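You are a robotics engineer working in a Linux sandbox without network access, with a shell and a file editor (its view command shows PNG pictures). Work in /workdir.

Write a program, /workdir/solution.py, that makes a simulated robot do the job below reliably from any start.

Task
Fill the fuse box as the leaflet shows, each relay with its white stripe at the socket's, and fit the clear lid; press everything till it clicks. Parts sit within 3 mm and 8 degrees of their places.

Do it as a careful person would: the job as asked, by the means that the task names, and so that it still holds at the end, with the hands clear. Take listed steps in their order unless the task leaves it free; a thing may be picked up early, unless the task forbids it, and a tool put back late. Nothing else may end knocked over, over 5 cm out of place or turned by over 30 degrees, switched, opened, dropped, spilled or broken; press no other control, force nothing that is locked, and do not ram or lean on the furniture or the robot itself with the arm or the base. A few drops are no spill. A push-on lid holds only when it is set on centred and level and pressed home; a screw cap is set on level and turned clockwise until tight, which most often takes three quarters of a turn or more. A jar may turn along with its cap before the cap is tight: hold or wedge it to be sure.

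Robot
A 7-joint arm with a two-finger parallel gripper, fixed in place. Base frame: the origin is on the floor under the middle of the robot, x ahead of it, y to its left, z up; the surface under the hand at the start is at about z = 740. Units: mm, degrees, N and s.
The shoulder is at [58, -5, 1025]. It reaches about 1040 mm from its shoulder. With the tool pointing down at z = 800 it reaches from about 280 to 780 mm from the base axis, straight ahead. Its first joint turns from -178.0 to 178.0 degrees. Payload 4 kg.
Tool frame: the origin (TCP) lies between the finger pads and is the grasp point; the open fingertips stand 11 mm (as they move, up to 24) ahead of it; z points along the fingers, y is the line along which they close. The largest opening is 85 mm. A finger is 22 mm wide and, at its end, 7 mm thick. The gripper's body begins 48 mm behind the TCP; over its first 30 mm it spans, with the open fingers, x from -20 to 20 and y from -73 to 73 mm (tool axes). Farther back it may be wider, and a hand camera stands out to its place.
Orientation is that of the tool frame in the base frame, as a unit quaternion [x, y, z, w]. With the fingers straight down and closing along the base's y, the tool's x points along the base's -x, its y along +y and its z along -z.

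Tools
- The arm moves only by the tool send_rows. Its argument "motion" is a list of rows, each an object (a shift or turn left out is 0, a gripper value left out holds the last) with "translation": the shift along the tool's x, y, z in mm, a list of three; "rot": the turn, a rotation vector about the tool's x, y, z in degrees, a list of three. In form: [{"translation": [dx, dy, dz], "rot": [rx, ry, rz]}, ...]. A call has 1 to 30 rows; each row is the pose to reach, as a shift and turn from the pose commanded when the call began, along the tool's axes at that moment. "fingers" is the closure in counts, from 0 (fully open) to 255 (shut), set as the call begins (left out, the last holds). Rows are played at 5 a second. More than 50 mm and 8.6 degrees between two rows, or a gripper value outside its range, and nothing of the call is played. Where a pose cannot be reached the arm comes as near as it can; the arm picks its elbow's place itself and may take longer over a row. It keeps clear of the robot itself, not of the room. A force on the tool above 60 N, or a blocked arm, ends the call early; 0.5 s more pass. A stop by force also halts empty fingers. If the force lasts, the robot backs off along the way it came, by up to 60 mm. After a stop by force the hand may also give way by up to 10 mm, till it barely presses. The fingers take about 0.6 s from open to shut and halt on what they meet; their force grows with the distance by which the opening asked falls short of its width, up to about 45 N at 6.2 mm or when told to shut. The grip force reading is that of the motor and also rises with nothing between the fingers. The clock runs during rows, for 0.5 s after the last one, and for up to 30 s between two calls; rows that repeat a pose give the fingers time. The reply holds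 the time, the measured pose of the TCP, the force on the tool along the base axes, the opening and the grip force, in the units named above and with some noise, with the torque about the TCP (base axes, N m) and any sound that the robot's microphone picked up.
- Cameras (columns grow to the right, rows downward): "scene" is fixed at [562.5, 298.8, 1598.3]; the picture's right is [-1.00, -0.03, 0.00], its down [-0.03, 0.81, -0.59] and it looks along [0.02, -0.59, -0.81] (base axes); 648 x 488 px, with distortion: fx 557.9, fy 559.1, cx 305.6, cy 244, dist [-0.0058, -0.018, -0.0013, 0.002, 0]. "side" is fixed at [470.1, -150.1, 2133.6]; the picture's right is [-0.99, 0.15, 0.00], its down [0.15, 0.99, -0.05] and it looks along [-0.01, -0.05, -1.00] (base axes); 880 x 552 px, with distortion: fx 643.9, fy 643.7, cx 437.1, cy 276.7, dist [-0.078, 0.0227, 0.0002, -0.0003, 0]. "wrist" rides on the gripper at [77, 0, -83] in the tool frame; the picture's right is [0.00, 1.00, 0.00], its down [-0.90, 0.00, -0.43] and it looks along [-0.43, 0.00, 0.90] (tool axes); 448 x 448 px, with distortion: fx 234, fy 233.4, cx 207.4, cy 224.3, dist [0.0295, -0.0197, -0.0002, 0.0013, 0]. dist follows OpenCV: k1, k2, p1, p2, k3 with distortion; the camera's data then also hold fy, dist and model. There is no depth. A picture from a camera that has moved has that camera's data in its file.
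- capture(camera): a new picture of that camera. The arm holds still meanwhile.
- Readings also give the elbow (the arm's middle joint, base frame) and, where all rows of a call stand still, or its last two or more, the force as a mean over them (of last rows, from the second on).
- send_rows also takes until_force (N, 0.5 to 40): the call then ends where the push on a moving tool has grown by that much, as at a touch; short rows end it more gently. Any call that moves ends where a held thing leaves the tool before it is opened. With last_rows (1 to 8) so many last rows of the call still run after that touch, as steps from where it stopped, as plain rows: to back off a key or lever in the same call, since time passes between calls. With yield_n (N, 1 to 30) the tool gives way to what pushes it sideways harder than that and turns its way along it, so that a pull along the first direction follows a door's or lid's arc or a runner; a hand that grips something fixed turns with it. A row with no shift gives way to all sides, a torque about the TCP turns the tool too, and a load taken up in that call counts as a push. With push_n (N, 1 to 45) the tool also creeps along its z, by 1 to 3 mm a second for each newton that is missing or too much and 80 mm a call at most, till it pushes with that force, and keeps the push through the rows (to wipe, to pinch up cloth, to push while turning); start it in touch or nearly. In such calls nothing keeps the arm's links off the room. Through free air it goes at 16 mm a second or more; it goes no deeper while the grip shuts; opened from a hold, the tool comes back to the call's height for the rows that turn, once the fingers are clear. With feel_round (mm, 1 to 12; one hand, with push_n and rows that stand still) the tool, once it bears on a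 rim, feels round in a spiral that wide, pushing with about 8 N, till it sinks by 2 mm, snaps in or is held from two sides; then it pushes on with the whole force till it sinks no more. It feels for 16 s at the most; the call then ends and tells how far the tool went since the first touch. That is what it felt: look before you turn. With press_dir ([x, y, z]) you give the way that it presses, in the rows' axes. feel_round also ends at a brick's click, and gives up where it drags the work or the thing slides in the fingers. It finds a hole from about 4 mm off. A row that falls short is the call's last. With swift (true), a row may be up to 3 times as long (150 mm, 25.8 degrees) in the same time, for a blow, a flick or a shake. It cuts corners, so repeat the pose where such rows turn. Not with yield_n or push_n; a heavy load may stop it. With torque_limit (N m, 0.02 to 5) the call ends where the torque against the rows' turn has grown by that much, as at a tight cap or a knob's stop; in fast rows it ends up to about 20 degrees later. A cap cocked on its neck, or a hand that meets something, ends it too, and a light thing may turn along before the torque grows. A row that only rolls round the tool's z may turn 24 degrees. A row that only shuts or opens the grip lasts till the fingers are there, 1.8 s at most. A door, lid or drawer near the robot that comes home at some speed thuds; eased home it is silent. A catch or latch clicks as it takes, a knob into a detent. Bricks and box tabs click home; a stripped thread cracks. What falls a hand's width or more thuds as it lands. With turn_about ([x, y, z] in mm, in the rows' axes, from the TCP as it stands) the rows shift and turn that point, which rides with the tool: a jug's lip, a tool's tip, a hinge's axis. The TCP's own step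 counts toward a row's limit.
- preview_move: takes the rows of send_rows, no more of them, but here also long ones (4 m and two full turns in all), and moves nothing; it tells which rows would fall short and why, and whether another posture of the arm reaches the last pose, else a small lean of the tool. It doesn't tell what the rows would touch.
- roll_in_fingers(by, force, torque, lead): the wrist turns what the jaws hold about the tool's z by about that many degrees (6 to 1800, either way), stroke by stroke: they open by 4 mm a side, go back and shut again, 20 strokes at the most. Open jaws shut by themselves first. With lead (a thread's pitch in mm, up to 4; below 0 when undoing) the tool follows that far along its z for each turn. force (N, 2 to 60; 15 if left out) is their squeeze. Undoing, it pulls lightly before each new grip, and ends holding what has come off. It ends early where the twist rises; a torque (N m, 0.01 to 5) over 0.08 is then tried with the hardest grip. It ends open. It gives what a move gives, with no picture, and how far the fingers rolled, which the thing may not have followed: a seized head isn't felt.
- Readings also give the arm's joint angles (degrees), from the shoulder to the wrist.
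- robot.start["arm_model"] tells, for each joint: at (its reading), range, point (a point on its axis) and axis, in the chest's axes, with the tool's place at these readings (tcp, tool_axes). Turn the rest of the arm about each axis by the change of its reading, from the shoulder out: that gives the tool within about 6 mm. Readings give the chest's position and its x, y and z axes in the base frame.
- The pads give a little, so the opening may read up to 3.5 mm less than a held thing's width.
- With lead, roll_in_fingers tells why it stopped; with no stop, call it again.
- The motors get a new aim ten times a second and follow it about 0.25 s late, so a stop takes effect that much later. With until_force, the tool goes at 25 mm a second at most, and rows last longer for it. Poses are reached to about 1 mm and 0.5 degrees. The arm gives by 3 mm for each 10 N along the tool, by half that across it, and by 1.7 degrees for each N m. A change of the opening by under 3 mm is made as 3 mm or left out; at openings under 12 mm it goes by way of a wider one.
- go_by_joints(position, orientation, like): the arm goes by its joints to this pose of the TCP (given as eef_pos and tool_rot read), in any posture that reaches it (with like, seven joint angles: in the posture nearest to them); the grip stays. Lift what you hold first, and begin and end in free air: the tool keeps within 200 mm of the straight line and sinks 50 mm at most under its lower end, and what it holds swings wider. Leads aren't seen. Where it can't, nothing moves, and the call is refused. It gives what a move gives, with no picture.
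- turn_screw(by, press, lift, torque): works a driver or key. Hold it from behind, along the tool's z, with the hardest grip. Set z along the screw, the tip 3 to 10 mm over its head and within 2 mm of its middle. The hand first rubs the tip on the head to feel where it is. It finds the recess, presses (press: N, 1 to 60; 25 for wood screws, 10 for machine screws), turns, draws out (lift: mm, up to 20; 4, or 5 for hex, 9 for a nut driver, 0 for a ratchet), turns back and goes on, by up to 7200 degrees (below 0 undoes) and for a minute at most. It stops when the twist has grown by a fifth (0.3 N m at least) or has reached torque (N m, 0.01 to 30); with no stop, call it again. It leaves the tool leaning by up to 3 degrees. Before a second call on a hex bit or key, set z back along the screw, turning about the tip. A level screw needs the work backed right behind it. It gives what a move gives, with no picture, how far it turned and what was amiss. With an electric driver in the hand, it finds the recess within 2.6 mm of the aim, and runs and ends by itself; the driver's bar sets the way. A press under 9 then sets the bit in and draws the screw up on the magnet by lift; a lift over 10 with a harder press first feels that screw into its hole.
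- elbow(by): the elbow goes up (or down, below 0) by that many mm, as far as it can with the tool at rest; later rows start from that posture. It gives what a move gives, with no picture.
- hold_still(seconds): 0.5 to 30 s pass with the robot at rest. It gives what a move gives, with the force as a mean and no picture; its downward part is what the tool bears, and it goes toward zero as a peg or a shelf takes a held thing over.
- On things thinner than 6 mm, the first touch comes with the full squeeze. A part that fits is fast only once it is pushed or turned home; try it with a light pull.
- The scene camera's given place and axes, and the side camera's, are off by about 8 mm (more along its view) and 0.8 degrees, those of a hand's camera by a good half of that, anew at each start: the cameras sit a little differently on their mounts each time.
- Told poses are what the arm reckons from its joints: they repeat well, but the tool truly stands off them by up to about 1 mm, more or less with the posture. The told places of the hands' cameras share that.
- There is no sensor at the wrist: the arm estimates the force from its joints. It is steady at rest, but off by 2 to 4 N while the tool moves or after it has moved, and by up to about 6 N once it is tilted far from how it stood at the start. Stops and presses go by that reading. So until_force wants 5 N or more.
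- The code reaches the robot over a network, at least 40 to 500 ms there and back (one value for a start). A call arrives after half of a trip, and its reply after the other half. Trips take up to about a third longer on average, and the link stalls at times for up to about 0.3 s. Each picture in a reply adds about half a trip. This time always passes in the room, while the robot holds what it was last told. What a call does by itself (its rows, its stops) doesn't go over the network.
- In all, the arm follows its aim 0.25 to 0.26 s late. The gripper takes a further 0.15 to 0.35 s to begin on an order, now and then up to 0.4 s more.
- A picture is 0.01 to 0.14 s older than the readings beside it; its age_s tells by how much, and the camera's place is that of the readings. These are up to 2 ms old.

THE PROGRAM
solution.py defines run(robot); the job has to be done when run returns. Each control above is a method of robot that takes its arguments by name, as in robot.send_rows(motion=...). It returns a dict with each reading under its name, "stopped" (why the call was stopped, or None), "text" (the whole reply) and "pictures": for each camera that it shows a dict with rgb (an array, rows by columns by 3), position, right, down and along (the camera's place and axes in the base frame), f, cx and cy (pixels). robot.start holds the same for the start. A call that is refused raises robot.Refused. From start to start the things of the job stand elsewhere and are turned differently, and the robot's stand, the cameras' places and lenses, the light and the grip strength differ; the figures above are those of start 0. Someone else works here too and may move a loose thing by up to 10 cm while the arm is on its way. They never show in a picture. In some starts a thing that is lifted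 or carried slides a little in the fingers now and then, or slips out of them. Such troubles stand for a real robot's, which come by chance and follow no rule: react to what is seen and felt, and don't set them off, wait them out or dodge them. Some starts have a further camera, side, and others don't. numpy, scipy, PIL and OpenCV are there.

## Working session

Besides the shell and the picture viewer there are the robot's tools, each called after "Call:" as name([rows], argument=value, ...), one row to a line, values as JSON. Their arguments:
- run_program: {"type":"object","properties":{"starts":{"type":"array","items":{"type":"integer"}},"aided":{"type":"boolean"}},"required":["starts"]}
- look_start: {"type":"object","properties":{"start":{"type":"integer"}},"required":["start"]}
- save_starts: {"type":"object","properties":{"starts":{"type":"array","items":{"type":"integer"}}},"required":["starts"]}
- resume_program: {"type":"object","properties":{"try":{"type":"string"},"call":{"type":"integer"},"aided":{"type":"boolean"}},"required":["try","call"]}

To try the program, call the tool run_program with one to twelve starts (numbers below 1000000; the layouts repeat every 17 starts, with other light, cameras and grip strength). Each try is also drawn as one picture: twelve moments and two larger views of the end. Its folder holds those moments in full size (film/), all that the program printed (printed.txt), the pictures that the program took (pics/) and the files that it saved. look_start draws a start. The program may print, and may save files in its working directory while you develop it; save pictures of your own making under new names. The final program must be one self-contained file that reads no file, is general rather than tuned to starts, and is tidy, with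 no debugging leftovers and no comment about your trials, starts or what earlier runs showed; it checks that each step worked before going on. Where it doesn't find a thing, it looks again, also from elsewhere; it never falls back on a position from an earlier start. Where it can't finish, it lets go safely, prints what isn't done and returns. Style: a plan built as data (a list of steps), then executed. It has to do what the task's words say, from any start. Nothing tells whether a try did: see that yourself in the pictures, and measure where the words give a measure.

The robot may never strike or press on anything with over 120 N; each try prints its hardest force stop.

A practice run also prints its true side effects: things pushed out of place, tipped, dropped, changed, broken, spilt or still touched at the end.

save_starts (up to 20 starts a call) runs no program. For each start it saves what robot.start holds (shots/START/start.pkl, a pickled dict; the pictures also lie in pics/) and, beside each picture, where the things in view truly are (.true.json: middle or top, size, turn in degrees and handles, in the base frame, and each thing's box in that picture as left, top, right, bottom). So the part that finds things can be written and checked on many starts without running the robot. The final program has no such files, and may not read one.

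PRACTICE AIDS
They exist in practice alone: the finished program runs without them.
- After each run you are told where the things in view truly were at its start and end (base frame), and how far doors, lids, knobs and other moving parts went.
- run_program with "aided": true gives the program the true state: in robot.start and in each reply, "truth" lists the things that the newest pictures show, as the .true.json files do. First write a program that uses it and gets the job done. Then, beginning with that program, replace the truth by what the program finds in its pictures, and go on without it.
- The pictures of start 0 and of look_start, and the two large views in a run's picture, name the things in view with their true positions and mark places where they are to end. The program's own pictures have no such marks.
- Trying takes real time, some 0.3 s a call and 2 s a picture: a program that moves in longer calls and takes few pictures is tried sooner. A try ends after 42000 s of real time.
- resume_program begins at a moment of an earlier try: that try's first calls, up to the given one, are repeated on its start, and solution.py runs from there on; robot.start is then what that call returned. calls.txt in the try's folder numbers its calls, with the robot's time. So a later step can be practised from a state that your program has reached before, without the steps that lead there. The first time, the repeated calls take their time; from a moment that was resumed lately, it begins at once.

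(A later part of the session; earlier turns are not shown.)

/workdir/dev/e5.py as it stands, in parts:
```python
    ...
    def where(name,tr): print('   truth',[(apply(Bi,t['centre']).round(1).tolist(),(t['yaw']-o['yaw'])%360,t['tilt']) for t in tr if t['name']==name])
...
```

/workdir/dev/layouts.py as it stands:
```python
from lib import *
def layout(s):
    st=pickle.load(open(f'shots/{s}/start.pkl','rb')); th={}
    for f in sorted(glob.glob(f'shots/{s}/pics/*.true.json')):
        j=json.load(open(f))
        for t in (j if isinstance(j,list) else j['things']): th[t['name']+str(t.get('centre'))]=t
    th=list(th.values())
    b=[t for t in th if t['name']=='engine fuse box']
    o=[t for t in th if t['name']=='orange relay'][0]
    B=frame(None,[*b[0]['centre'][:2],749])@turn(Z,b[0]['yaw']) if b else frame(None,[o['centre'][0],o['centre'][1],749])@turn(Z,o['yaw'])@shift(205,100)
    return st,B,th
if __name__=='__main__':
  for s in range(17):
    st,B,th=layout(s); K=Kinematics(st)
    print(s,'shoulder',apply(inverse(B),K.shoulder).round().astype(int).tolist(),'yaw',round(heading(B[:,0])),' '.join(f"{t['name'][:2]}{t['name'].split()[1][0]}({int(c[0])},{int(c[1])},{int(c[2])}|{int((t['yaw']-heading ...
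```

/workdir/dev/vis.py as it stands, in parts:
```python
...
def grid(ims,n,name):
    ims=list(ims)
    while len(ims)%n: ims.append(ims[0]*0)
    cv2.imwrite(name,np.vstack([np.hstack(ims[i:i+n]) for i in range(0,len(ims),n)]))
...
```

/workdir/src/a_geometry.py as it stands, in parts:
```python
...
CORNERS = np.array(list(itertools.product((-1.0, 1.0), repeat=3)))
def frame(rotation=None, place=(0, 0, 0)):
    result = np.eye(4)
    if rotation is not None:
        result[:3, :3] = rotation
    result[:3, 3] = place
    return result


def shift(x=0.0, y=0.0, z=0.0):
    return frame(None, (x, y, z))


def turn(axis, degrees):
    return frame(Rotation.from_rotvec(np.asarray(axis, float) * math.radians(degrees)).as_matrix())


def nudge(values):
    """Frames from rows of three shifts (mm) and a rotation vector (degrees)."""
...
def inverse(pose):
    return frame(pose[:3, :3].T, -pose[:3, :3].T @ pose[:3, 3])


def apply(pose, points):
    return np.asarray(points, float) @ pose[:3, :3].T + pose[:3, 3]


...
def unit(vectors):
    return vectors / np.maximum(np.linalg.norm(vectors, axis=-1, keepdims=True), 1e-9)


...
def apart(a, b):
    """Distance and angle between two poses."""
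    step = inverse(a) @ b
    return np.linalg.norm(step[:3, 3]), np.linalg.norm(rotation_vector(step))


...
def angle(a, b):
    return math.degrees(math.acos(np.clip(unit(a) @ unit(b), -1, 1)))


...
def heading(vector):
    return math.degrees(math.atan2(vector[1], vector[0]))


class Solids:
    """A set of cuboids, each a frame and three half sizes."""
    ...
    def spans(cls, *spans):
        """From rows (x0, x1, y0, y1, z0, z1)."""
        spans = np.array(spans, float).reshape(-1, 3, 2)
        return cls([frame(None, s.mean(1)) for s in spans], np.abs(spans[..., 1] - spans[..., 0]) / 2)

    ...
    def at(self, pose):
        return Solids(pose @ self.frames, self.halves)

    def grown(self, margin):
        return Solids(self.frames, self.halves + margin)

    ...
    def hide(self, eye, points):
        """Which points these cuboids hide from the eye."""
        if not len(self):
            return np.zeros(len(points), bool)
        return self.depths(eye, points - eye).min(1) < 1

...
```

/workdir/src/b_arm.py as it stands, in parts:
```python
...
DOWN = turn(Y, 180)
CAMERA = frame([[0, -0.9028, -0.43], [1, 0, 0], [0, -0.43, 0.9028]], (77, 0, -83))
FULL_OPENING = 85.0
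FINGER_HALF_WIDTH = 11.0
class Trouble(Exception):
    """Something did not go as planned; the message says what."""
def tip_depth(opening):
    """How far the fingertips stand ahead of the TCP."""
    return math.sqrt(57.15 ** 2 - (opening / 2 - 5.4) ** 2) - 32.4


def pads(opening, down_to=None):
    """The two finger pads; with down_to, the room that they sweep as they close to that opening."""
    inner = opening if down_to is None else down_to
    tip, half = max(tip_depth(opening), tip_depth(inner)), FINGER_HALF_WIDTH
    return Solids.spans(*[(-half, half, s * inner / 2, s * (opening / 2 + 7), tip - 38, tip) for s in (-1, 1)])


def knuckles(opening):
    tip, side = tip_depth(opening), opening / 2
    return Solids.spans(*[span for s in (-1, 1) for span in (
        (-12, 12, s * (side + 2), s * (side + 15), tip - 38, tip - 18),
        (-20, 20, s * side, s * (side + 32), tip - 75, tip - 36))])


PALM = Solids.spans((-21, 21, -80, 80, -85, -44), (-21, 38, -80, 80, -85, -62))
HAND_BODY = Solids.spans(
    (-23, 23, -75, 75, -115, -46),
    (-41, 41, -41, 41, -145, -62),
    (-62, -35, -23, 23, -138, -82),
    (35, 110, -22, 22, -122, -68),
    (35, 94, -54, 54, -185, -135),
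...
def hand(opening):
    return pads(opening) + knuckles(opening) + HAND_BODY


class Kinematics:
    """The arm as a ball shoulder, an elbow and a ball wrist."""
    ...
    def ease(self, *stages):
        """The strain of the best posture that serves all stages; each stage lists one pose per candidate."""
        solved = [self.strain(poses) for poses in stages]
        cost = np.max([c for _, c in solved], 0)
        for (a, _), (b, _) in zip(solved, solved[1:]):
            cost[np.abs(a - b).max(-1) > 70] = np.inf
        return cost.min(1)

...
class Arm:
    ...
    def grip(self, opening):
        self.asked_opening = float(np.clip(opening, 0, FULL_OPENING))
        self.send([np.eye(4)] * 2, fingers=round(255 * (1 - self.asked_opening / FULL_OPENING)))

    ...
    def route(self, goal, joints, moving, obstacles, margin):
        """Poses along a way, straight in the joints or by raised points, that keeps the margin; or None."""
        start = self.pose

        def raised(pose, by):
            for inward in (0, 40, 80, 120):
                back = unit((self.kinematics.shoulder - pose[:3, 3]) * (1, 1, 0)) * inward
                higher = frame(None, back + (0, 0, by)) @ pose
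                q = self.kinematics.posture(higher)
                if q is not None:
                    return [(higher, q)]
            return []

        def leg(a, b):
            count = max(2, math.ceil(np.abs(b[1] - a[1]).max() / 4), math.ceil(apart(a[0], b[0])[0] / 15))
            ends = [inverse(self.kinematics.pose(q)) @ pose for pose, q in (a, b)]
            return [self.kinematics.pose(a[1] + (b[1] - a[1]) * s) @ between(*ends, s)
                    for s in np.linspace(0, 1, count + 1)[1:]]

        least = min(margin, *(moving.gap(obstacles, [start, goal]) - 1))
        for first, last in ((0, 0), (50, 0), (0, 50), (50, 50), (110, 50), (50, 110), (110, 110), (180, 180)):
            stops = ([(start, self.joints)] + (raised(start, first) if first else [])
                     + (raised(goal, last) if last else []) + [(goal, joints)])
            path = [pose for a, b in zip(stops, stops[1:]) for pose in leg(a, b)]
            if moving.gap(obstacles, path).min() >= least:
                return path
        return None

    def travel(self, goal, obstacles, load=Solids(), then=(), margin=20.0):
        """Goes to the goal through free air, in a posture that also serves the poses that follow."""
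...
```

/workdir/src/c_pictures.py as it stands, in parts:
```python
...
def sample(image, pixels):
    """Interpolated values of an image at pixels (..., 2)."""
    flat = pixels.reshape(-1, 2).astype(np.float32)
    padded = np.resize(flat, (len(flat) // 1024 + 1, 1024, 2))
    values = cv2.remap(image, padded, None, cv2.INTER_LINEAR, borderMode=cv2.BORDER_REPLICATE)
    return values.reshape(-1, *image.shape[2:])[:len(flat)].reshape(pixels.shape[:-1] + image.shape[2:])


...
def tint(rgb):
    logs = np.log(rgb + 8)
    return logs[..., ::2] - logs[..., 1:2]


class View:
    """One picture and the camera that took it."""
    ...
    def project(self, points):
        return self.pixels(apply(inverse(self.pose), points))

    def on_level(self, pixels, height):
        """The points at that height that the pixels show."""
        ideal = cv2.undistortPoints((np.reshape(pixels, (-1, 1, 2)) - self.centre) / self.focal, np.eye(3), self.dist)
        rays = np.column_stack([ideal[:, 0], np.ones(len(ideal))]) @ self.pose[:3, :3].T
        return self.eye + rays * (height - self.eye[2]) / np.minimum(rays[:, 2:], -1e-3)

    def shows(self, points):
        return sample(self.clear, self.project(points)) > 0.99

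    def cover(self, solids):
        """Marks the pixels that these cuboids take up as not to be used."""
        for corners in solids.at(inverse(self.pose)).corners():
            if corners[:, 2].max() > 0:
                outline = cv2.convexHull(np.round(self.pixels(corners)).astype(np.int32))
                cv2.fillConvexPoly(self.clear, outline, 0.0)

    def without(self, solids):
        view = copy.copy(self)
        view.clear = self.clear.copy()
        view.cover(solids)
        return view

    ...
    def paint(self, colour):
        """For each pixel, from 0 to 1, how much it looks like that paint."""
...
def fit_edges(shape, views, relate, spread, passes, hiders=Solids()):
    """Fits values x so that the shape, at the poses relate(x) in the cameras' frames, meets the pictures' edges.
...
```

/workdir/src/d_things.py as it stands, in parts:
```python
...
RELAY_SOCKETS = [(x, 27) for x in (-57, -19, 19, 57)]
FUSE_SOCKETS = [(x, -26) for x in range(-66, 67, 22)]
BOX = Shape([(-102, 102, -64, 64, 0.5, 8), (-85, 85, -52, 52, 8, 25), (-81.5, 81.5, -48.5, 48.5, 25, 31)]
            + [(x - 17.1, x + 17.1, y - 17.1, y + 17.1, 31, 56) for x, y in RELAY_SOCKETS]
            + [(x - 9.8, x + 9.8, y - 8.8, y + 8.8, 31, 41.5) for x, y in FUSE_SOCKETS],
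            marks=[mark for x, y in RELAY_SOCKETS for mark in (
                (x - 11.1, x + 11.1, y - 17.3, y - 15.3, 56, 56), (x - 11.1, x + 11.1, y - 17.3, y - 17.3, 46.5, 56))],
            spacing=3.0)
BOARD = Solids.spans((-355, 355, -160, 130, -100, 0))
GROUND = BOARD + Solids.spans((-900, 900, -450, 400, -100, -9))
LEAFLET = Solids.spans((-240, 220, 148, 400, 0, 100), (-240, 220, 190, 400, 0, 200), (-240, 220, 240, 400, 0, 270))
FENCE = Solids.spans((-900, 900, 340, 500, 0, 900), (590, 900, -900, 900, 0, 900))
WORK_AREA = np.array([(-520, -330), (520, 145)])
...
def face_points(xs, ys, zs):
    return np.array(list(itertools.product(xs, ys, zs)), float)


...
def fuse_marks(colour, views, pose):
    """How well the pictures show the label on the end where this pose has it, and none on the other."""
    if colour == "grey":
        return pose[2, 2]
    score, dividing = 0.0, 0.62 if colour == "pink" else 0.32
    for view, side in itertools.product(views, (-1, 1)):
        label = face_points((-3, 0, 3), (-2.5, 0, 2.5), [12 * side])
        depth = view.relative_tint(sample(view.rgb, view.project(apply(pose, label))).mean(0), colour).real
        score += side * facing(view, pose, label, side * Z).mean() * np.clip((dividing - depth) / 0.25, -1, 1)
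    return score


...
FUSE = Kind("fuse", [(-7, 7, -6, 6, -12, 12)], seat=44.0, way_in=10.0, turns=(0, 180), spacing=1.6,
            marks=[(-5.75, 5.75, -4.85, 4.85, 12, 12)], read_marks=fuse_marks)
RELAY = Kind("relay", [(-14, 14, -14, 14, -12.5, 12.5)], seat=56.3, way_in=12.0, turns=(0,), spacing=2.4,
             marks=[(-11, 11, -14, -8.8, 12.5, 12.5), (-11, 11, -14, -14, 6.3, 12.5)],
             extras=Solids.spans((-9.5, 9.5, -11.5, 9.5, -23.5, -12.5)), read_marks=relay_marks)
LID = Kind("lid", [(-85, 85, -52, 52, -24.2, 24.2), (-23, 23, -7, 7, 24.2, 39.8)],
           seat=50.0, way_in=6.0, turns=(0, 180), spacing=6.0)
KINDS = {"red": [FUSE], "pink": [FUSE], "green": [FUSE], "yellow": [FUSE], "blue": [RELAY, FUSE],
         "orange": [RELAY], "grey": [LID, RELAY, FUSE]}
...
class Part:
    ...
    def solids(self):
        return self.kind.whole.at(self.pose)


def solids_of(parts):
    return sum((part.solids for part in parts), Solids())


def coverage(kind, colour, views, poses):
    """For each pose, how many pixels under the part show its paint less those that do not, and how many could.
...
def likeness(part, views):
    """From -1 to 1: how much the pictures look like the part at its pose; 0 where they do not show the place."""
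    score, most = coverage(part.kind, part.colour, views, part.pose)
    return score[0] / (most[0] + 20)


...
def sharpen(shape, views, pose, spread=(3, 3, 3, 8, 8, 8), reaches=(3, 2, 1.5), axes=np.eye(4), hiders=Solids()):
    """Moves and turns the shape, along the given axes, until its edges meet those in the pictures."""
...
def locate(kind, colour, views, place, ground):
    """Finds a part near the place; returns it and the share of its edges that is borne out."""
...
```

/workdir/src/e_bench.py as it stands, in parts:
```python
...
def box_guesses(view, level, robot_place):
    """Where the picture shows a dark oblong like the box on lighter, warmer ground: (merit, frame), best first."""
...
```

```bash
cd /workdir && cat >> src/e_bench.py <<'E'


def largest_patch(views, colour, box):
    """The largest patch of that paint within the work area, as (area, place, view, pixel mask), or None."""
    best = None
    for view in views:
        count, labels, stats, centres = cv2.connectedComponentsWithStats(
            (view.paint(colour) * view.clear > 0.5).astype(np.uint8))
        if count < 2:
            continue
        places = view.on_level(centres[1:], box[2, 3] + 10)
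        rays = places - view.eye
        areas = stats[1:, cv2.CC_STAT_AREA] * (rays @ view.pose[:3, 2]) ** 3 / np.linalg.norm(rays, axis=1)
        local = apply(inverse(box), places)[:, :2]
        inside = ((local > WORK_AREA[0]) & (local < WORK_AREA[1])).all(1) & (np.hypot(*rays.T[:2]) < -1.5 * rays[:, 2])
        areas *= inside / view.focal.prod()
        index = areas.argmax()
        if areas[index] > (best[0] if best else 90):
            best = areas[index], places[index], view, labels == index + 1
    return best


def camera_stances():
    """Camera attitudes about a point at the origin, each with the direction from the point to the camera."""
    attitudes, directions = [], []
    for azimuth, elevation in itertools.product(range(0, 360, 20), (50, 64, 80)):
        aim = turn(Z, azimuth) @ turn(Y, -90 - elevation)
        for roll, pitch, pan in itertools.product(range(0, 360, 30), (0, -18), (-18, 0, 18)):
            attitudes.append(aim @ turn(Z, roll) @ turn(X, pitch) @ turn(Y, pan))
            directions.append(-aim[:3, 2])
    return np.array(attitudes), np.array(directions)


class Bench:
    """What the cameras tell: where the box and the parts are, and what the hand must keep clear of."""

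    # A look: x and y of the aim in the box's frame, the hand's spin and tilt, and the camera's distance.
    FIRST_LOOK = (0, 0, 0, 35, 430)
    BOX_LOOKS = [(0, 0, 0, 25, 200), (0, -20, -80, 0, 200), (0, -10, -50, 25, 200),
                 (0, -10, 50, 25, 200), (0, -20, 80, 0, 200)]
    SURVEYS = [[(x, y, 0, 25, 270) for y, way in ((-190, 1), (-20, -1)) for x in range(-340, 341, 170)[::way]],
               [(x, y, spin, 15, 230) for y, way, spin in ((-230, 1, 40), (-90, -1, -40), (50, 1, 0))
                for x in range(-420, 421, 140)[::way]]]

    def __init__(self, robot, arm):
        self.robot, self.arm = robot, arm
        self.stances = camera_stances()
        self.mount, self.camera_offsets, self.board_tint = CAMERA, [], None
        self.box, self.parts, self.clutter, self.surveyed = None, [], Solids(), False

    def obstacles(self, but=None):
        if self.box is None:
            return Solids.spans((-1500, 1500, -1500, 1500, 0, TABLE_LEVEL + 270))
        fixed = GROUND + LEAFLET + FENCE + BOX.solids
        if not self.surveyed:
            fixed += Solids.spans((-900, 900, -450, 400, 0, 70))
        others = [part for part in self.parts if part is not but]
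        return (fixed.at(self.box) + self.clutter + solids_of(part for part in others if part.fitted)
                + solids_of(part for part in others if not part.fitted).grown(0.7))

    def look(self, pose=None):
        """A picture from the wrist, with the hand masked out; if a pose is given, from there."""
        if pose is not None:
            self.arm.travel(pose, self.obstacles())
        view = View(self.robot.capture(camera="wrist")["pictures"]["wrist"], self.board_tint)
        self.camera_offsets.append(view.eye - (self.arm.pose @ CAMERA)[:3, 3])
        tool = frame(None, -np.median(self.camera_offsets, 0)) @ view.pose @ inverse(CAMERA)
        view.pose = tool @ self.mount
        view.cover((pads(self.arm.opening).grown(0.5) + knuckles(self.arm.opening) + PALM).at(tool))
        return view

    def overlook(self, box, looks):
        """The pictures from those of the looks that the arm can take."""
        self.arm.grip(FULL_OPENING)
        views = []
        for x, y, spin, tilt, distance in looks:
            aim = frame(None, apply(box, (x, y, 30)))
            outward = heading(aim[:3, 3] - self.arm.kinematics.shoulder)
            poses = np.array([aim @ frame((turn(Z, outward + spin + 180) @ DOWN @ turn(Y, tilt + more) @ self.mount)[:3, :3])
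                              @ shift(z=-distance) @ inverse(self.mount) for more in (0, 10, -10, 20, -20, 30)])
            good = (self.arm.kinematics.ease(poses) < 5) & (hand(FULL_OPENING).gap(self.obstacles(), poses) > 15)
            if good.any():
                views.append(self.look(poses[good.argmax()]))
        return views

    # ---- the box

    def box_candidates(self):
        """Rough frames that may be the box's: from the start's pictures, then from looks around."""
        shoulder, level = self.arm.kinematics.shoulder, TABLE_LEVEL + BOARD_THICKNESS
        views = [View(picture).without(hand(FULL_OPENING).at(self.arm.pose))
                 for name, picture in self.robot.start["pictures"].items() if name != "wrist"]
        guesses = [guess for view in views + [self.look()] for guess in box_guesses(view, level, shoulder)]
        yield from (box for _, box in sorted(guesses, key=lambda guess: -guess[0])[:2])
        for azimuth in (0, -35, -70, 35, 70):
            ahead = frame(None, (*shoulder[:2], level)) @ turn(Z, azimuth) @ shift(x=580)
            for view in self.overlook(ahead, [self.FIRST_LOOK]):
                yield from (box for _, box in box_guesses(view, level, shoulder)[:1])

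    def fit_box(self, views, passes, mount_spread):
        """Corrects the box's frame and the camera's mount, and the views with it; returns the edges' support."""
        def relate(x):
            return [inverse(view.pose @ nudge(x[4:])) @ self.box @ nudge((*x[:3], 0, 0, x[3])) for view in views]

        x, support = fit_edges(BOX, views, relate, np.r_[10, 10, 10, 3, np.multiply((5, 5, 8, 1, 1, 1), mount_spread)],
                               passes, solids_of(part for part in self.parts if part.fitted).at(inverse(self.box)))
        self.box, self.mount = self.box @ nudge((*x[:3], 0, 0, x[3])), self.mount @ nudge(x[4:])
        for view in views:
            view.pose = view.pose @ nudge(x[4:])
        return support

    def measure_box(self, rough):
        """Looks at a rough frame from many sides; returns the pictures if it is the box, else None."""
        self.box = None
        views = self.overlook(rough, [self.FIRST_LOOK])
        near = [box for view in views for _, box in box_guesses(view, rough[2, 3], self.arm.kinematics.shoulder)
                if apart(box, rough)[0] < 130]
        if not near:
            return None
        self.box = near[0]
        views += self.overlook(self.box, [(0, -30, 0, 20, 300)])
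        around = apply(self.box, face_points(range(-100, 101, 10), (-115, -95, 85, 105), [0]))
        self.board_tint = np.median(tint(sample(views[-1].rgb, views[-1].project(around))), 0)
        for view in views:
            view.board_tint = self.board_tint
        outline = [(reach, "grey") for reach in (16, 10, 5, 3)]
        self.fit_box(views, outline, 0.01)
        views += self.overlook(self.box, self.BOX_LOOKS)
        support = self.fit_box(views, outline, 1.0) and self.fit_box(views, [(2.5, None), (2, None)], 0.5)
        return views if len(views) > 3 and support > 0.25 else None

    def find_box(self):
        for rough in self.box_candidates():
            views = self.measure_box(rough)
            if views:
                views += self.overlook(self.box, self.SURVEYS[0])
                self.fit_box(views, [(reach, None) for reach in (2.5, 2, 1.5, 1.5)], 0.5)
                self.discover(views)
                self.surveyed = True
                return
            self.box, self.mount = None, CAMERA
        raise Trouble("the fuse box is nowhere to be seen")

    # ---- the parts

    def unhidden(self, views, place, colour, but=None):
        """The views that show the place, without the known things that stand before it or look alike."""
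        def in_the_way(view):
            distance = np.linalg.norm(place - view.eye)
            return solids_of(part for part in self.parts if part is not but and (
                part.colour == colour or np.linalg.norm(part.place - view.eye) < distance)).grown(1.0)

        box = BOX.solids.at(self.box)
        around = place + 5 * CORNERS
        showing = []
        for view in views:
            if not box.hide(view.eye, around).all() and angle(view.eye - place, Z) < 75:
                view = view.without(in_the_way(view))
                if view.shows(around).mean() > 0.3:
                    showing.append(view)
        return sorted(showing, key=lambda view: np.linalg.norm(place - view.eye))[:4]

    def identify(self, kinds, colour, views, place):
        """The part of one of these kinds that the views show near the place, or None."""
        found = []
        for kind in kinds if views else ():
            part, support = locate(kind, colour, views, place, GROUND.at(self.box))
            if likeness(part, views) > 0.45 and support > 0.15:
                found.append((coverage(kind, colour, views, part.pose)[0][0], part))
        return max(found, key=lambda entry: entry[0])[1] if found else None

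    def discover(self, views):
        """Forgets loose parts that the views show to be gone, and takes in what they show that is not known."""
        for part in [part for part in self.parts if not part.fitted]:
            showing = self.unhidden(views, part.place, part.colour, part)
            if len(showing) > 1 and likeness(part, showing) < 0.25:
                self.parts.remove(part)
        known = solids_of(self.parts).grown(4) + self.clutter + LEAFLET.at(self.box)
        unknown = [view.without(known) for view in views]
        for colour, kinds in KINDS.items():
            if colour == "grey":
                unknown = [view.without(BOX.solids.grown(3).at(self.box)) for view in unknown]
            while patch := largest_patch(unknown, colour, self.box):
                area, place, source, mask = patch
                source.clear[mask] = 0
                fitting = [kind for kind in kinds if 0.2 < area / (4 * kind.half[0] * kind.half[2]) < 4.5]
                part = self.identify(fitting, colour, self.unhidden(views, place, colour), place)
                if part:
                    self.parts.append(part)
                    blot = part.solids.grown(4)
                elif area > 4000 and colour != "grey":
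                    blot = self.add_clutter(source, mask)
                else:
                    blot = Solids([frame(None, place)], [(8, 8, 8)])
                for view in unknown:
                    view.cover(blot)

    def add_clutter(self, view, mask):
        """Takes a big patch for a foreign thing, to be kept clear of."""
        outline = np.argwhere(mask)[::7, ::-1].astype(float)
        local = apply(inverse(self.box), view.on_level(outline, self.box[2, 3] + 20))
        (x0, y0, _), (x1, y1, _) = local.min(0), local.max(0)
        solid = Solids.spans((x0, x1, y0, y1, -BOARD_THICKNESS, 110)).at(self.box)
        self.clutter += solid
        return solid

    def survey(self, looks):
        self.discover(self.overlook(self.box, looks))

    def loose(self, kind, colour):
        """The loose parts of that sort; if none is known, it looks for one, ever more closely."""
        for looks in self.SURVEYS + [None]:
            parts = [part for part in self.parts if part.kind is kind and part.colour == colour and not part.fitted]
            if parts:
                return parts
            if looks:
                self.survey(looks)
        raise Trouble("it is nowhere to be seen")

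    def close_views(self, part):
        """Pictures of the part from three sides; of one that lies, two face its ends."""
        attitudes, directions = self.stances
        cameras = attitudes.copy()
        cameras[:, :3, 3] = part.place + directions * (230 if part.kind is LID else 155)
        tools = cameras @ inverse(self.mount)
        joints, strain = self.arm.kinematics.strain(tools)
        good = np.flatnonzero(strain.min(1) < 6)
        obstacles = self.obstacles(but=part)
        good = good[hand(FULL_OPENING).gap(obstacles + part.solids, tools[good], 25) > 20]
        hidden = np.mean([(obstacles.depths(corner, directions[good]).min(1) < 230)
                          for corner in part.solids[0].grown(-2).corners()[0]], 0)
        if abs(part.pose[2, 2]) < 0.7:
            azimuths = heading(part.pose[:3, 2]) + np.array([0, 90, 180])
            azimuths[1] += 180 * (turn(Z, azimuths[1])[:3, 0] @ (part.place - self.arm.kinematics.shoulder) > 0)
        else:
            azimuths = heading(part.place - self.arm.kinematics.shoulder) + np.array([70, 180, 290])
        self.arm.grip(FULL_OPENING)
        views, unused = [], np.ones(len(good), bool)
        for azimuth in azimuths:
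            wanted = (turn(Z, azimuth) @ turn(Y, -50))[:3, 0]
            cost = (0.4 * strain[good] + np.abs(joints[good] - self.arm.joints).max(-1) / 90).min(1)
            cost += np.degrees(np.arccos(np.clip(directions[good] @ wanted, -1, 1))) / 12 + 8 * hidden
            if unused.any():
                best = good[np.where(unused, cost, np.inf).argmin()]
                views.append(self.look(tools[best]))
                unused &= directions[good] @ directions[best] < 0.92
        return views

    def inspect(self, part):
        """Measures the part and its neighbours from close by."""
        views = self.close_views(part)
        neighbours = [other for other in self.parts if other is not part and not other.fitted
                      and other.kind is not LID and np.linalg.norm(other.place - part.place) < 55]
        for thing in neighbours + [part]:
            showing = self.unhidden(views, thing.place, thing.colour, thing)
            found = self.identify([thing.kind], thing.colour, showing, thing.place) if len(showing) > 1 else None
            if found and min(likeness(found, [view]) for view in showing) > 0.2:
                thing.pose = found.pose
            elif thing is part:
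                self.parts.remove(part)
        self.discover(views)
        if part not in self.parts:
            raise Trouble("it is not where it was")

    def confirm(self, part):
        """Checks by one more picture that the part is still at its place, and refines that."""
        views = self.unhidden([self.look()], part.place, part.colour, part)
        if views:
            pose, support = sharpen(part.kind, views, part.pose, (0.7, 0.7, 0.3, 0.01, 0.01, 1))
            if likeness(part, views) < 0.3 or support < 0.15 or apart(pose, part.pose)[0] > 2.5:
                raise Trouble("it has been moved")
            part.pose = pose
E
cat > src/f_planner.py <<'E'


# ---------------------------------------------------------------- choosing grasps

LIFT = 60.0


class Grasps:
    """The ways to grip a kind of part across one of its axes: tool poses in its frame, by attitude and offset."""

    def __init__(self, kind, axis):
        centre, half = kind.solids.frames[-1][:3, 3], kind.solids.halves[-1]
        self.width = 2 * half[axis]
        face = face_points(*[[0] if a == axis else np.arange(0.25 - half[a], half[a], 0.5) for a in range(3)])
        sides, depths = (grid.ravel() for grid in np.meshgrid(np.arange(-8, 8.1, 2), np.arange(7, 22.1, 1)))
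        poses, costs = [], []
        for closing, degrees in itertools.product((np.eye(3)[axis], -np.eye(3)[axis]), range(0, 360, 5)):
            z = turn(closing, degrees)[:3, (axis + 1) % 3]
            x = np.cross(closing, z)
            tips = (face @ z).min() + depths
            area = ((np.abs(face @ x - sides[:, None]) < FINGER_HALF_WIDTH) & (face @ z < tips[:, None])).sum(1) / 4
            tools = np.tile(frame(np.column_stack([x, closing, z])), (len(sides), 1, 1))
            tools[:, :3, 3] = centre + np.outer(sides, x) + np.outer(tips - tip_depth(self.width), z)
            poses.append(tools)
            costs.append(np.where(area > 50, 300 / np.maximum(area, 1) + 0.02 * np.abs(sides), np.inf))
        self.poses, self.costs = np.array(poses), np.array(costs)

    def tilts(self, pose):
        """For each attitude, how far the tool is off pointing down while the part has this pose."""
        return np.degrees(np.arccos(np.clip(-self.poses[:, 0, :3, 2] @ pose[2, :3], -1, 1)))


@dataclass
class Move:
    """Grip a part with the tool at grasp, in the part's frame, and take it to the goal."""
    cost: float
    grasp: np.ndarray
    width: float
    opening_before: float
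    opening_after: float
    goal: np.ndarray


def finger_costs(tools, width, obstacles, plays):
    """For each tool pose, the cost of the tight room for the fingers and the opening that does best there."""
    costs = []
    for play in plays:
        gap = pads(width + play, width).gap(obstacles, tools, 3).reshape(tools.shape[:-2])
        costs.append(np.where(gap > 0.9, 0.5 * (3 - gap) ** 2 + 0.1 * (plays[0] - play), np.inf))
    return np.min(costs, 0), width + np.array(plays)[np.argmin(costs, 0)]


class Planner:
    """Finds the next move for a part: into its socket if it can, else to where it is easier to take."""

    UPRIGHT = [np.eye(4)]
    LYING = [turn(axis, degrees) for axis in (X, Y) for degrees in (90, -90)]

    def __init__(self, bench):
        self.bench, self.kinematics = bench, bench.arm.kinematics
        self.grasps = {kind: [Grasps(kind, axis) for axis in range(3 if kind is FUSE else 2)]
                       for kind in (FUSE, RELAY, LID)}

    def hand_costs(self, tools, opening, obstacles):
        """For each tool pose, the cost of the arm's strain and of the tight room for the rest of the hand."""
        flat = tools.reshape(-1, 4, 4)
        cost = self.kinematics.ease(flat, raised(flat, LIFT))
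        reached = np.isfinite(cost)
        gap = (knuckles(opening) + HAND_BODY).gap(obstacles, flat[reached], 16)
        cost[reached] += np.where(gap > 4, ((16 - gap) / 7) ** 2, np.inf)
        return cost.reshape(tools.shape[:-2])

    def best_move(self, part, goals, goal_costs, most_tilt):
        """The best move to one of the goals, which all leave the fingers the same room; or None."""
        obstacles = self.bench.obstacles(but=part)
        around = obstacles + part.kind.solids[:-1].at(part.pose)
        moves = []
        for grasps in self.grasps[part.kind] if len(goals) else ():
            before, after = grasps.tilts(part.pose), grasps.tilts(goals[0])
            rows = np.flatnonzero((before < 62) & (after < most_tilt))
            if not len(rows):
                continue
            poses, width = grasps.poses[rows], grasps.width
            taking, opening_before = finger_costs(part.pose @ poses, width, around, (18, 11, 6))
            leaving, opening_after = finger_costs(goals[0] @ poses, width, obstacles, (10, 4))
            cost = grasps.costs[rows] + taking + leaving
            best = np.arange(len(rows)), cost.argmin(1)
            cost = cost[best] + (before[rows] / 60) ** 2 + 2 * (after[rows] / most_tilt) ** 2
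            cost += self.hand_costs(part.pose @ poses[best], width + 18, around)
            for row in np.argsort(cost)[:min(np.isfinite(cost).sum(), 30)]:
                chosen = row, best[1][row]
                total = cost[row] + goal_costs + self.hand_costs(goals @ poses[chosen], opening_after[chosen], obstacles)
                moves.append(Move(total.min(), poses[chosen], width, opening_before[chosen], opening_after[chosen],
                                  goals[total.argmin()]))
        return cheapest(moves)

    def free_spots(self, part, attitude):
        """Poses on the board, well clear of everything, for the part in that attitude; and their costs."""
        box, shoulder = self.bench.box, self.kinematics.shoulder
        resting = raised(attitude, -part.kind.whole.at(attitude).corners()[..., 2].min())
        spots = np.array([shift(x, y) @ turn(Z, yaw) @ resting for x in range(-300, 301, 50)
                          for y in (-125, -90, -30, 30) for yaw in range(0, 360, 30)])
        corners = part.kind.whole.corners().reshape(-1, 3) @ spots[:, :3, :3].transpose(0, 2, 1) + spots[:, None, :3, 3]
        on_board = (np.abs(corners - BOARD.frames[0, :3, 3]) < BOARD.halves[0] - 12)[..., :2].all((1, 2))
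        spots = box @ spots[on_board]
        gap = part.kind.whole.gap(self.bench.obstacles(but=part)[len(GROUND):], spots, 50)
        places = spots[:, :3, 3]
        cost = (((50 - gap) / 20) ** 2 + np.linalg.norm(places - part.place, axis=1) / 200
                + np.linalg.norm(places - box[:3, 3], axis=1) / 200
                + np.maximum(np.hypot(*(places - shoulder).T[:2]) - 600, 0) / 30
                + (spots[:, :3, 2] * unit((places - shoulder) * (1, 1, 0))).sum(1))
        order = [index for index in np.argsort(cost) if gap[index] > 12][:72]
        return spots[order], cost[order]

    def into_socket(self, part, socket):
        if part.pose[2, 2] < 0.85:
            return None
        return cheapest(self.best_move(part, np.array([socket @ turn(Z, degrees)]), 0.0, 27)
                        for degrees in part.kind.turns)

    def aside(self, part):
        """Stands the part up on a free spot or, failing that, lays it there with its top towards the robot."""
        for attitudes in (self.UPRIGHT, self.LYING)[:1 if part.kind is LID else 2]:
            move = cheapest(self.best_move(part, *self.free_spots(part, attitude), 62) for attitude in attitudes)
            if move:
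                return move
        return None

    def spot_for_held(self, part, in_hand, opening):
        """A free spot for a part that is in the hand already, or None."""
        obstacles = self.bench.obstacles(but=part)
        for attitude in self.UPRIGHT + self.LYING * (part.kind is not LID):
            spots, cost = self.free_spots(part, attitude)
            tools = spots @ inverse(in_hand)
            cost += self.hand_costs(tools, opening, obstacles)
            cost[pads(opening).gap(obstacles, tools, 3) < 0] = np.inf
            if np.isfinite(cost).any():
                return spots[cost.argmin()]
        return None


def cheapest(moves):
    return min((move for move in moves if move and np.isfinite(move.cost)), key=lambda move: move.cost, default=None)
E
python - <<'E'
p='/workdir/src/d_things.py'; s=open(p).read()
s=s.replace('''BOARD = Solids.spans((-355, 355, -160, 130, -100, 0))
GROUND = BOARD + Solids.spans((-900, 900, -450, 400, -100, -9))''','''TABLE_LEVEL = 740.0
BOARD_THICKNESS = 9.0
BOARD = Solids.spans((-355, 355, -160, 130, -100, 0))
GROUND = BOARD + Solids.spans((-900, 900, -450, 400, -100, -BOARD_THICKNESS))''')
open(p,'w').write(s)
p='/workdir/src/b_arm.py'; s=open(p).read()
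s=s.replace("- 32.4","- 33.0")
s=s.replace('''        def raised(pose, by):
            for inward''','''        def over(pose, by):
            for inward''').replace("(raised(start, first)","(over(start, first)").replace("(raised(goal, last)","(over(goal, last)")
open(p,'w').write(s)
E
cat > dev/t.py <<'E'
from layouts import *
class FakeArm: pass
def truthpart(t,B):
    col,k=t['name'].split(); kind={'fuse':FUSE,'relay':RELAY,'lid':LID}[k]; col={'white':'grey','clear':'grey'}.get(col,col)
    R=turn(Z,t['yaw'])@turn(X,t['tilt']) if k=='fuse' or t['tilt']!=90 else turn(Z,t['yaw'])@turn(X,90)
    P=frame(R[:3,:3],t['centre'])@shift(z={'fuse':0,'relay':5.5,'lid':-7.8}[k])
    g=kind.whole.gap(GROUND.at(B),P)[0]
    return Part(kind,col,raised(P,-g if abs(g)<2 else 0))
STEPS=[(RELAY,c,s) for c,s in zip(('grey','blue','grey','orange'),RELAY_SOCKETS)]+[(FUSE,c,s) for c,s in zip('yellow red green pink green blue pink'.split(),FUSE_SOCKETS)]+[(LID,'grey',(0,0))]
if __name__=='__main__':
 pl=None
 for s in map(int,sys.argv[1:]):
    st,B,th=layout(s); arm=FakeArm(); arm.kinematics=Kinematics(st)
    b=Bench.__new__(Bench); b.arm=arm; b.box=B; b.clutter=Solids(); b.surveyed=True
    b.parts=[truthpart(t,B) for t in th if 'box' not in t['name'] and 'white' not in t['name'] and 'size' in t]+[Part(FUSE,'grey',B@shift(200,5,12))]
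    if pl is None: pl=Planner(b)
    pl.bench=b; pl.kinematics=arm.kinematics; t0=time.time(); line=f'{s}:'
    for kind,col,xy in STEPS:
        part=min((p for p in b.parts if p.kind is kind and p.colour==col and not p.fitted),key=lambda p:np.linalg.norm(p.place-arm.kinematics.shoulder))
        line+=f' {col[:2]}{kind.name[0]}'
        for k in range(4):
            m=pl.into_socket(part,B@shift(*xy,kind.seat)); fin=m is not None
            m=m or pl.aside(part)
            if m is None: line+=' FAIL'; part.pose=B@shift(*xy,kind.seat); break
            tl=lambda P:angle((P@m.grasp)[:3,2],-Z)
            line+=f"[{m.cost:.0f} {tl(part.pose):.0f}>{tl(m.goal):.0f}"+('' if fin else '@%d,%d'%tuple(apply(inverse(B),m.goal[:3,3]).round()[:2])+('' if m.goal[2,2]>.9 else 'L'))+('' if m.opening_before-m.width>17 else f' p{m.opening_before-m.width:.0f}')+']'
            part.pose=m.goal
            if fin: break
        part.fitted=True
    print(line,f'{time.time()-t0:.0f}s',flush=True)
E
cp dev/t.py dev/plan_test.py
(python dev/t.py 0 1 2 3 4 5 6 7 8 > /tmp/a.txt &  python dev/t.py 9 10 11 12 13 14 15 16 > /tmp/b.txt; wait); cat /tmp/a.txt /tmp/b.txt
```

```text
0: grr[2 5>5] blr[1 5>5@-100,-125L][3 40>50@-100,-125][2 0>0] grr[2 0>0@-100,-125L][3 40>50@-100,-125][2 0>0] orr[2 0>0] yef[7 55>35@200,-125][2 0>0] ref[9 30>60@100,-125][3 5>5] grf[10 30>60@150,-125][3 5>5] pif[8 30>60@100,-125][3 5>5] grf[8 30>60@150,-125][3 5>5] blf[8 30>60@200,-125][3 5>5] pif[2 0>0@200,-90L][8 30>60@200,-90][3 5>5] grl[4 20>20] 19s
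1: grr[2 5>5] blr[4 40>40@-50,-125][2 0>0] grr FAIL orr[2 0>0] yef[7 55>35@250,-125][2 0>0] ref[8 30>60@50,-125][3 5>5] grf[10 30>60@50,-125][3 5>5] pif[7 40>50@100,-125][3 5>5] grf[3 5>5] blf[11 30>60@300,-90][3 5>5] pif[2 0>0@300,-30L][8 40>50@300,-30][3 5>5] grl[4 20>20] 16s
2: grr[3 10>10] blr[4 30>50@-100,-125][4 15>15] grr FAIL orr[3 10>10] yef[8 40>50@100,-125][2 0>0] ref[3 10>10@100,-125L][7 40>50@100,-125][3 5>5] grf[7 55>35@200,-125][3 5>5] pif[8 30>60@150,-90][3 5>5] grf[8 50>40@200,-90][3 5>5] blf[3 0>0@200,-90L][8 40>50@200,-90][3 5>5] pif[4 15>15@200,-90L][8 40>50@200,-90][3 5>5] grl[4 25>25] 21s
3: grr[3 10>10] blr[5 35>55@-100,-125][4 15>15] grr[2 10>10@-100,-125L][3 45>45@-100,-125][4 10>10] orr[3 10>10] yef[12 30>60@250,-90][2 0>0] ref[2 0>0@50,-125L][7 40>50@50,-125][3 5>5] grf[5 0>0@100,-125L p6][8 30>60@50,-125][3 5>5] pif[7 30>60@150,-125][3 5>5] grf[5 22>5@200,-90L][8 40>50@200,-90][3 5>5] blf[3 0>0@250,-90L][8 40>50@200,-90][3 5>5] pif[8 50>40@200,-90][3 5>5] grl[4 25>25] 23s
4: grr[2 0>0] blr[6 30>60@-50,-125][2 0>0] grr[5 35>55@-300,-125][2 0>0] orr[2 0>0] yef[8 40>50@100,-125][2 0>0] ref[3 0>0@50,-125L][8 30>60@-50,-125][3 5>5] grf[11 30>60@250,-90 p11][3 5>5] pif[8 30>60@150,-90][3 5>5] grf[10 30>60@250,-90][3 5>5] blf[8 50>40@250,-90][3 5>5] pif[8 30>60@200,-90][3 5>5] grl[3 15>15] 15s
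5: grr[2 0>0] blr[4 35>55@-50,-125][2 0>0] grr[2 0>0@-300,-125L][5 45>45@-300,-125][2 0>0] orr[2 0>0] yef[11 30>60@-50,-125][2 0>0] ref[11 30>60@-50,-125][3 5>5] grf[8 50>40@200,-90][3 5>5] pif[7 40>50@150,-125][3 5>5] grf[8 40>50@200,-90][3 5>5] blf[15 55>35@200,-125 p6][3 5>5] pif[8 30>60@150,-90][3 5>5] grl[2 10>10] 15s
6: grr[3 5>5] blr[5 35>55@-50,-125L][1 0>0@-50,-125L][4 40>50@-50,-125][4 10>10] grr[4 55>35@-100,-125][3 5>5] orr[4 0>0] yef[10 30>60@50,-125][2 0>0] ref[8 30>60@0,-125][3 5>5] grf[12 45>45@200,-90][3 5>5] pif[8 30>60@150,-90][3 5>5] grf[14 30>60@150,-90 p6][3 5>5] blf[8 55>35@200,-90][3 5>5] pif[3 0>0@200,-90L][8 40>50@200,-90][3 5>5] grl[2 15>15] 18s
7: grr[3 5>5] blr[4 35>55@-50,-125][4 10>10] grr[2 0>0@-100,-125L][3 45>45@-100,-125][3 5>5] orr[3 0>0] yef[3 5>5@200,-90L][8 40>50@200,-90][2 0>0] ref[3 5>5@50,-125L][8 30>60@50,-125][3 5>5] grf[5 18>45@200,-125][3 5>5] pif[9 30>60@150,-90][3 5>5] grf[6 25>10@200,-90L p11][8 40>50@200,-90][3 5>5] blf[11 30>60@200,-90][3 5>5] pif[8 50>40@200,-90][3 5>5] grl[4 20>20] 20s
8: grr[2 5>5] blr[1 0>0@-100,-125L][3 40>50@-100,-125][2 0>0] grr FAIL orr[2 0>0] yef[9 30>60@200,-90][2 0>0] ref[3 0>0@100,-125L][8 30>60@100,-125][3 5>5] grf[7 55>35@150,-90][3 5>5] pif[10 40>50@150,-125 p6][3 5>5] grf[3 0>0@200,-90L][7 30>60@200,-90][3 5>5] blf[2 0>0@300,-30L][8 40>50@300,-30][3 5>5] pif[2 0>0@200,-90L][8 30>60@200,-90][3 5>5] grl[4 20>20] 23s
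9: grr[2 0>0] blr[5 40>50@-50,-125][2 0>0] grr[6 15>15@-300,-125L][5 35>55@-300,-125][2 0>0] orr[3 0>0] yef[8 30>60@0,-125][2 0>0] ref[11 30>60@0,-125][3 5>5] grf[3 5>5] pif[7 50>40@150,-125][3 5>5] grf[3 0>0@150,-90L][9 30>60@150,-125][3 5>5] blf[5 5>5@200,-90L][10 30>60@200,-90][3 5>5] pif[8 30>60@200,-90][3 5>5] grl[1 0>0] 20s
10: grr[5 40>50@-100,-125][2 0>0] blr[7 30>60@-50,-125][2 0>0] grr[2 0>0] orr[2 0>0] yef[3 0>0@250,-125L][8 40>50@250,-125][2 0>0] ref[3 5>5] grf[9 30>60@150,-90][3 5>5] pif[6 37>30@100,-125][3 5>5] grf[8 55>35@150,-90][3 5>5] blf[6 14>50@250,-125][3 5>5] pif[7 55>35@150,-90][3 5>5] grl[2 10>10] 16s
11: grr[2 0>0] blr[3 40>25@-50,-125][2 0>0] grr[7 30>60@-50,-125][2 0>0] orr[2 0>0] yef[8 30>60@50,-125][2 0>0] ref[9 30>60@0,-125][3 5>5] grf[9 35>55@100,-125][3 5>5] pif[7 30>60@150,-125][3 5>5] grf[3 5>5@200,-90L][8 30>60@200,-90][3 5>5] blf[8 40>50@300,-90][3 5>5] pif[2 0>0@200,-90L][8 30>60@200,-90][3 5>5] grl[3 10>10] 19s
12: grr[2 0>0] blr[5 45>45@-50,-125][2 0>0] grr[1 0>0@-300,-125L][5 45>45@-300,-125][2 0>0] orr[4 0>0] yef[2 0>0] ref[3 5>5@50,-125L][9 30>60@-50,-125][3 5>5] grf[3 5>5@100,-125L][9 30>60@-50,-125][3 5>5] pif[2 0>0@150,-90L][7 30>60@150,-90][3 5>5] grf[3 0>0@200,-90L][8 40>50@200,-90][3 5>5] blf[8 40>50@200,-90][3 5>5] pif[2 0>0@200,-90L][8 40>50@200,-90][3 5>5] grl[1 5>5] 26s
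13: grr[2 0>0] blr[3 35>35@-100,-125L][4 45>45@-100,-125][2 0>0] grr[3 20>20@-100,-125L][3 40>50@-100,-125][2 0>0] orr[2 0>0] yef[10 30>60@0,-125][2 0>0] ref[2 0>0@50,-125L][9 30>60@0,-125][3 5>5] grf[3 5>5] pif[7 30>60@100,-125][3 5>5] grf[9 50>40@200,-90][3 5>5] blf[8 30>60@250,-90][3 5>5] pif[8 30>60@200,-90][3 5>5] grl[2 10>10] 17s
14: grr[2 0>0] blr[4 35>55@-50,-125][2 0>0] grr[2 6>10@-100,-125L][4 35>55@-50,-125][2 0>0] orr[6 5>5] yef[9 30>60@50,-125][2 0>0] ref[2 0>0@50,-125L][10 30>60@0,-125][3 5>5] grf[3 5>5] pif[10 30>60@150,-90][3 5>5] grf[8 50>40@300,30][3 5>5] blf[8 30>60@300,-90][3 5>5] pif[8 30>60@200,-90][3 5>5] grl[1 0>0] 17s
15: grr[6 20>60@50,-125][3 15>15] blr[3 50>40@-50,-125][7 15>15] grr[9 10>10] orr[7 10>10] yef[9 23>50@50,-125][2 5>5] ref[2 0>0@50,-125L][8 40>50@50,-125][4 5>5] grf[7 55>35@50,-125][4 5>5] pif[2 0>0@100,-125L][7 40>50@100,-125][4 5>5] grf[3 10>10@100,-125L][7 40>50@100,-125][4 5>5] blf[10 30>60@100,-125][4 5>5] pif[3 5>5@100,-125L][7 40>50@100,-125][4 5>5] grl[4 25>25] 22s
16: grr[2 0>0] blr[5 30>60@-50,-125][2 0>0] grr[2 0>0@-100,-125L][3 40>50@-100,-125][2 0>0] orr[5 0>0] yef[9 30>60@50,-125][2 0>0] ref[5 20>20@50,-125L][8 30>60@50,-125][3 5>5] grf[7 30>60@200,-90][3 5>5] pif[3 0>0@150,-90L][7 30>60@150,-90][3 5>5] grf[8 50>40@200,-90][3 5>5] blf[3 0>0@250,-90L][8 40>50@200,-90][3 5>5] pif[3 5>5@150,-90L][7 30>60@150,-90][3 5>5] grl[1 5>5] 23s
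```

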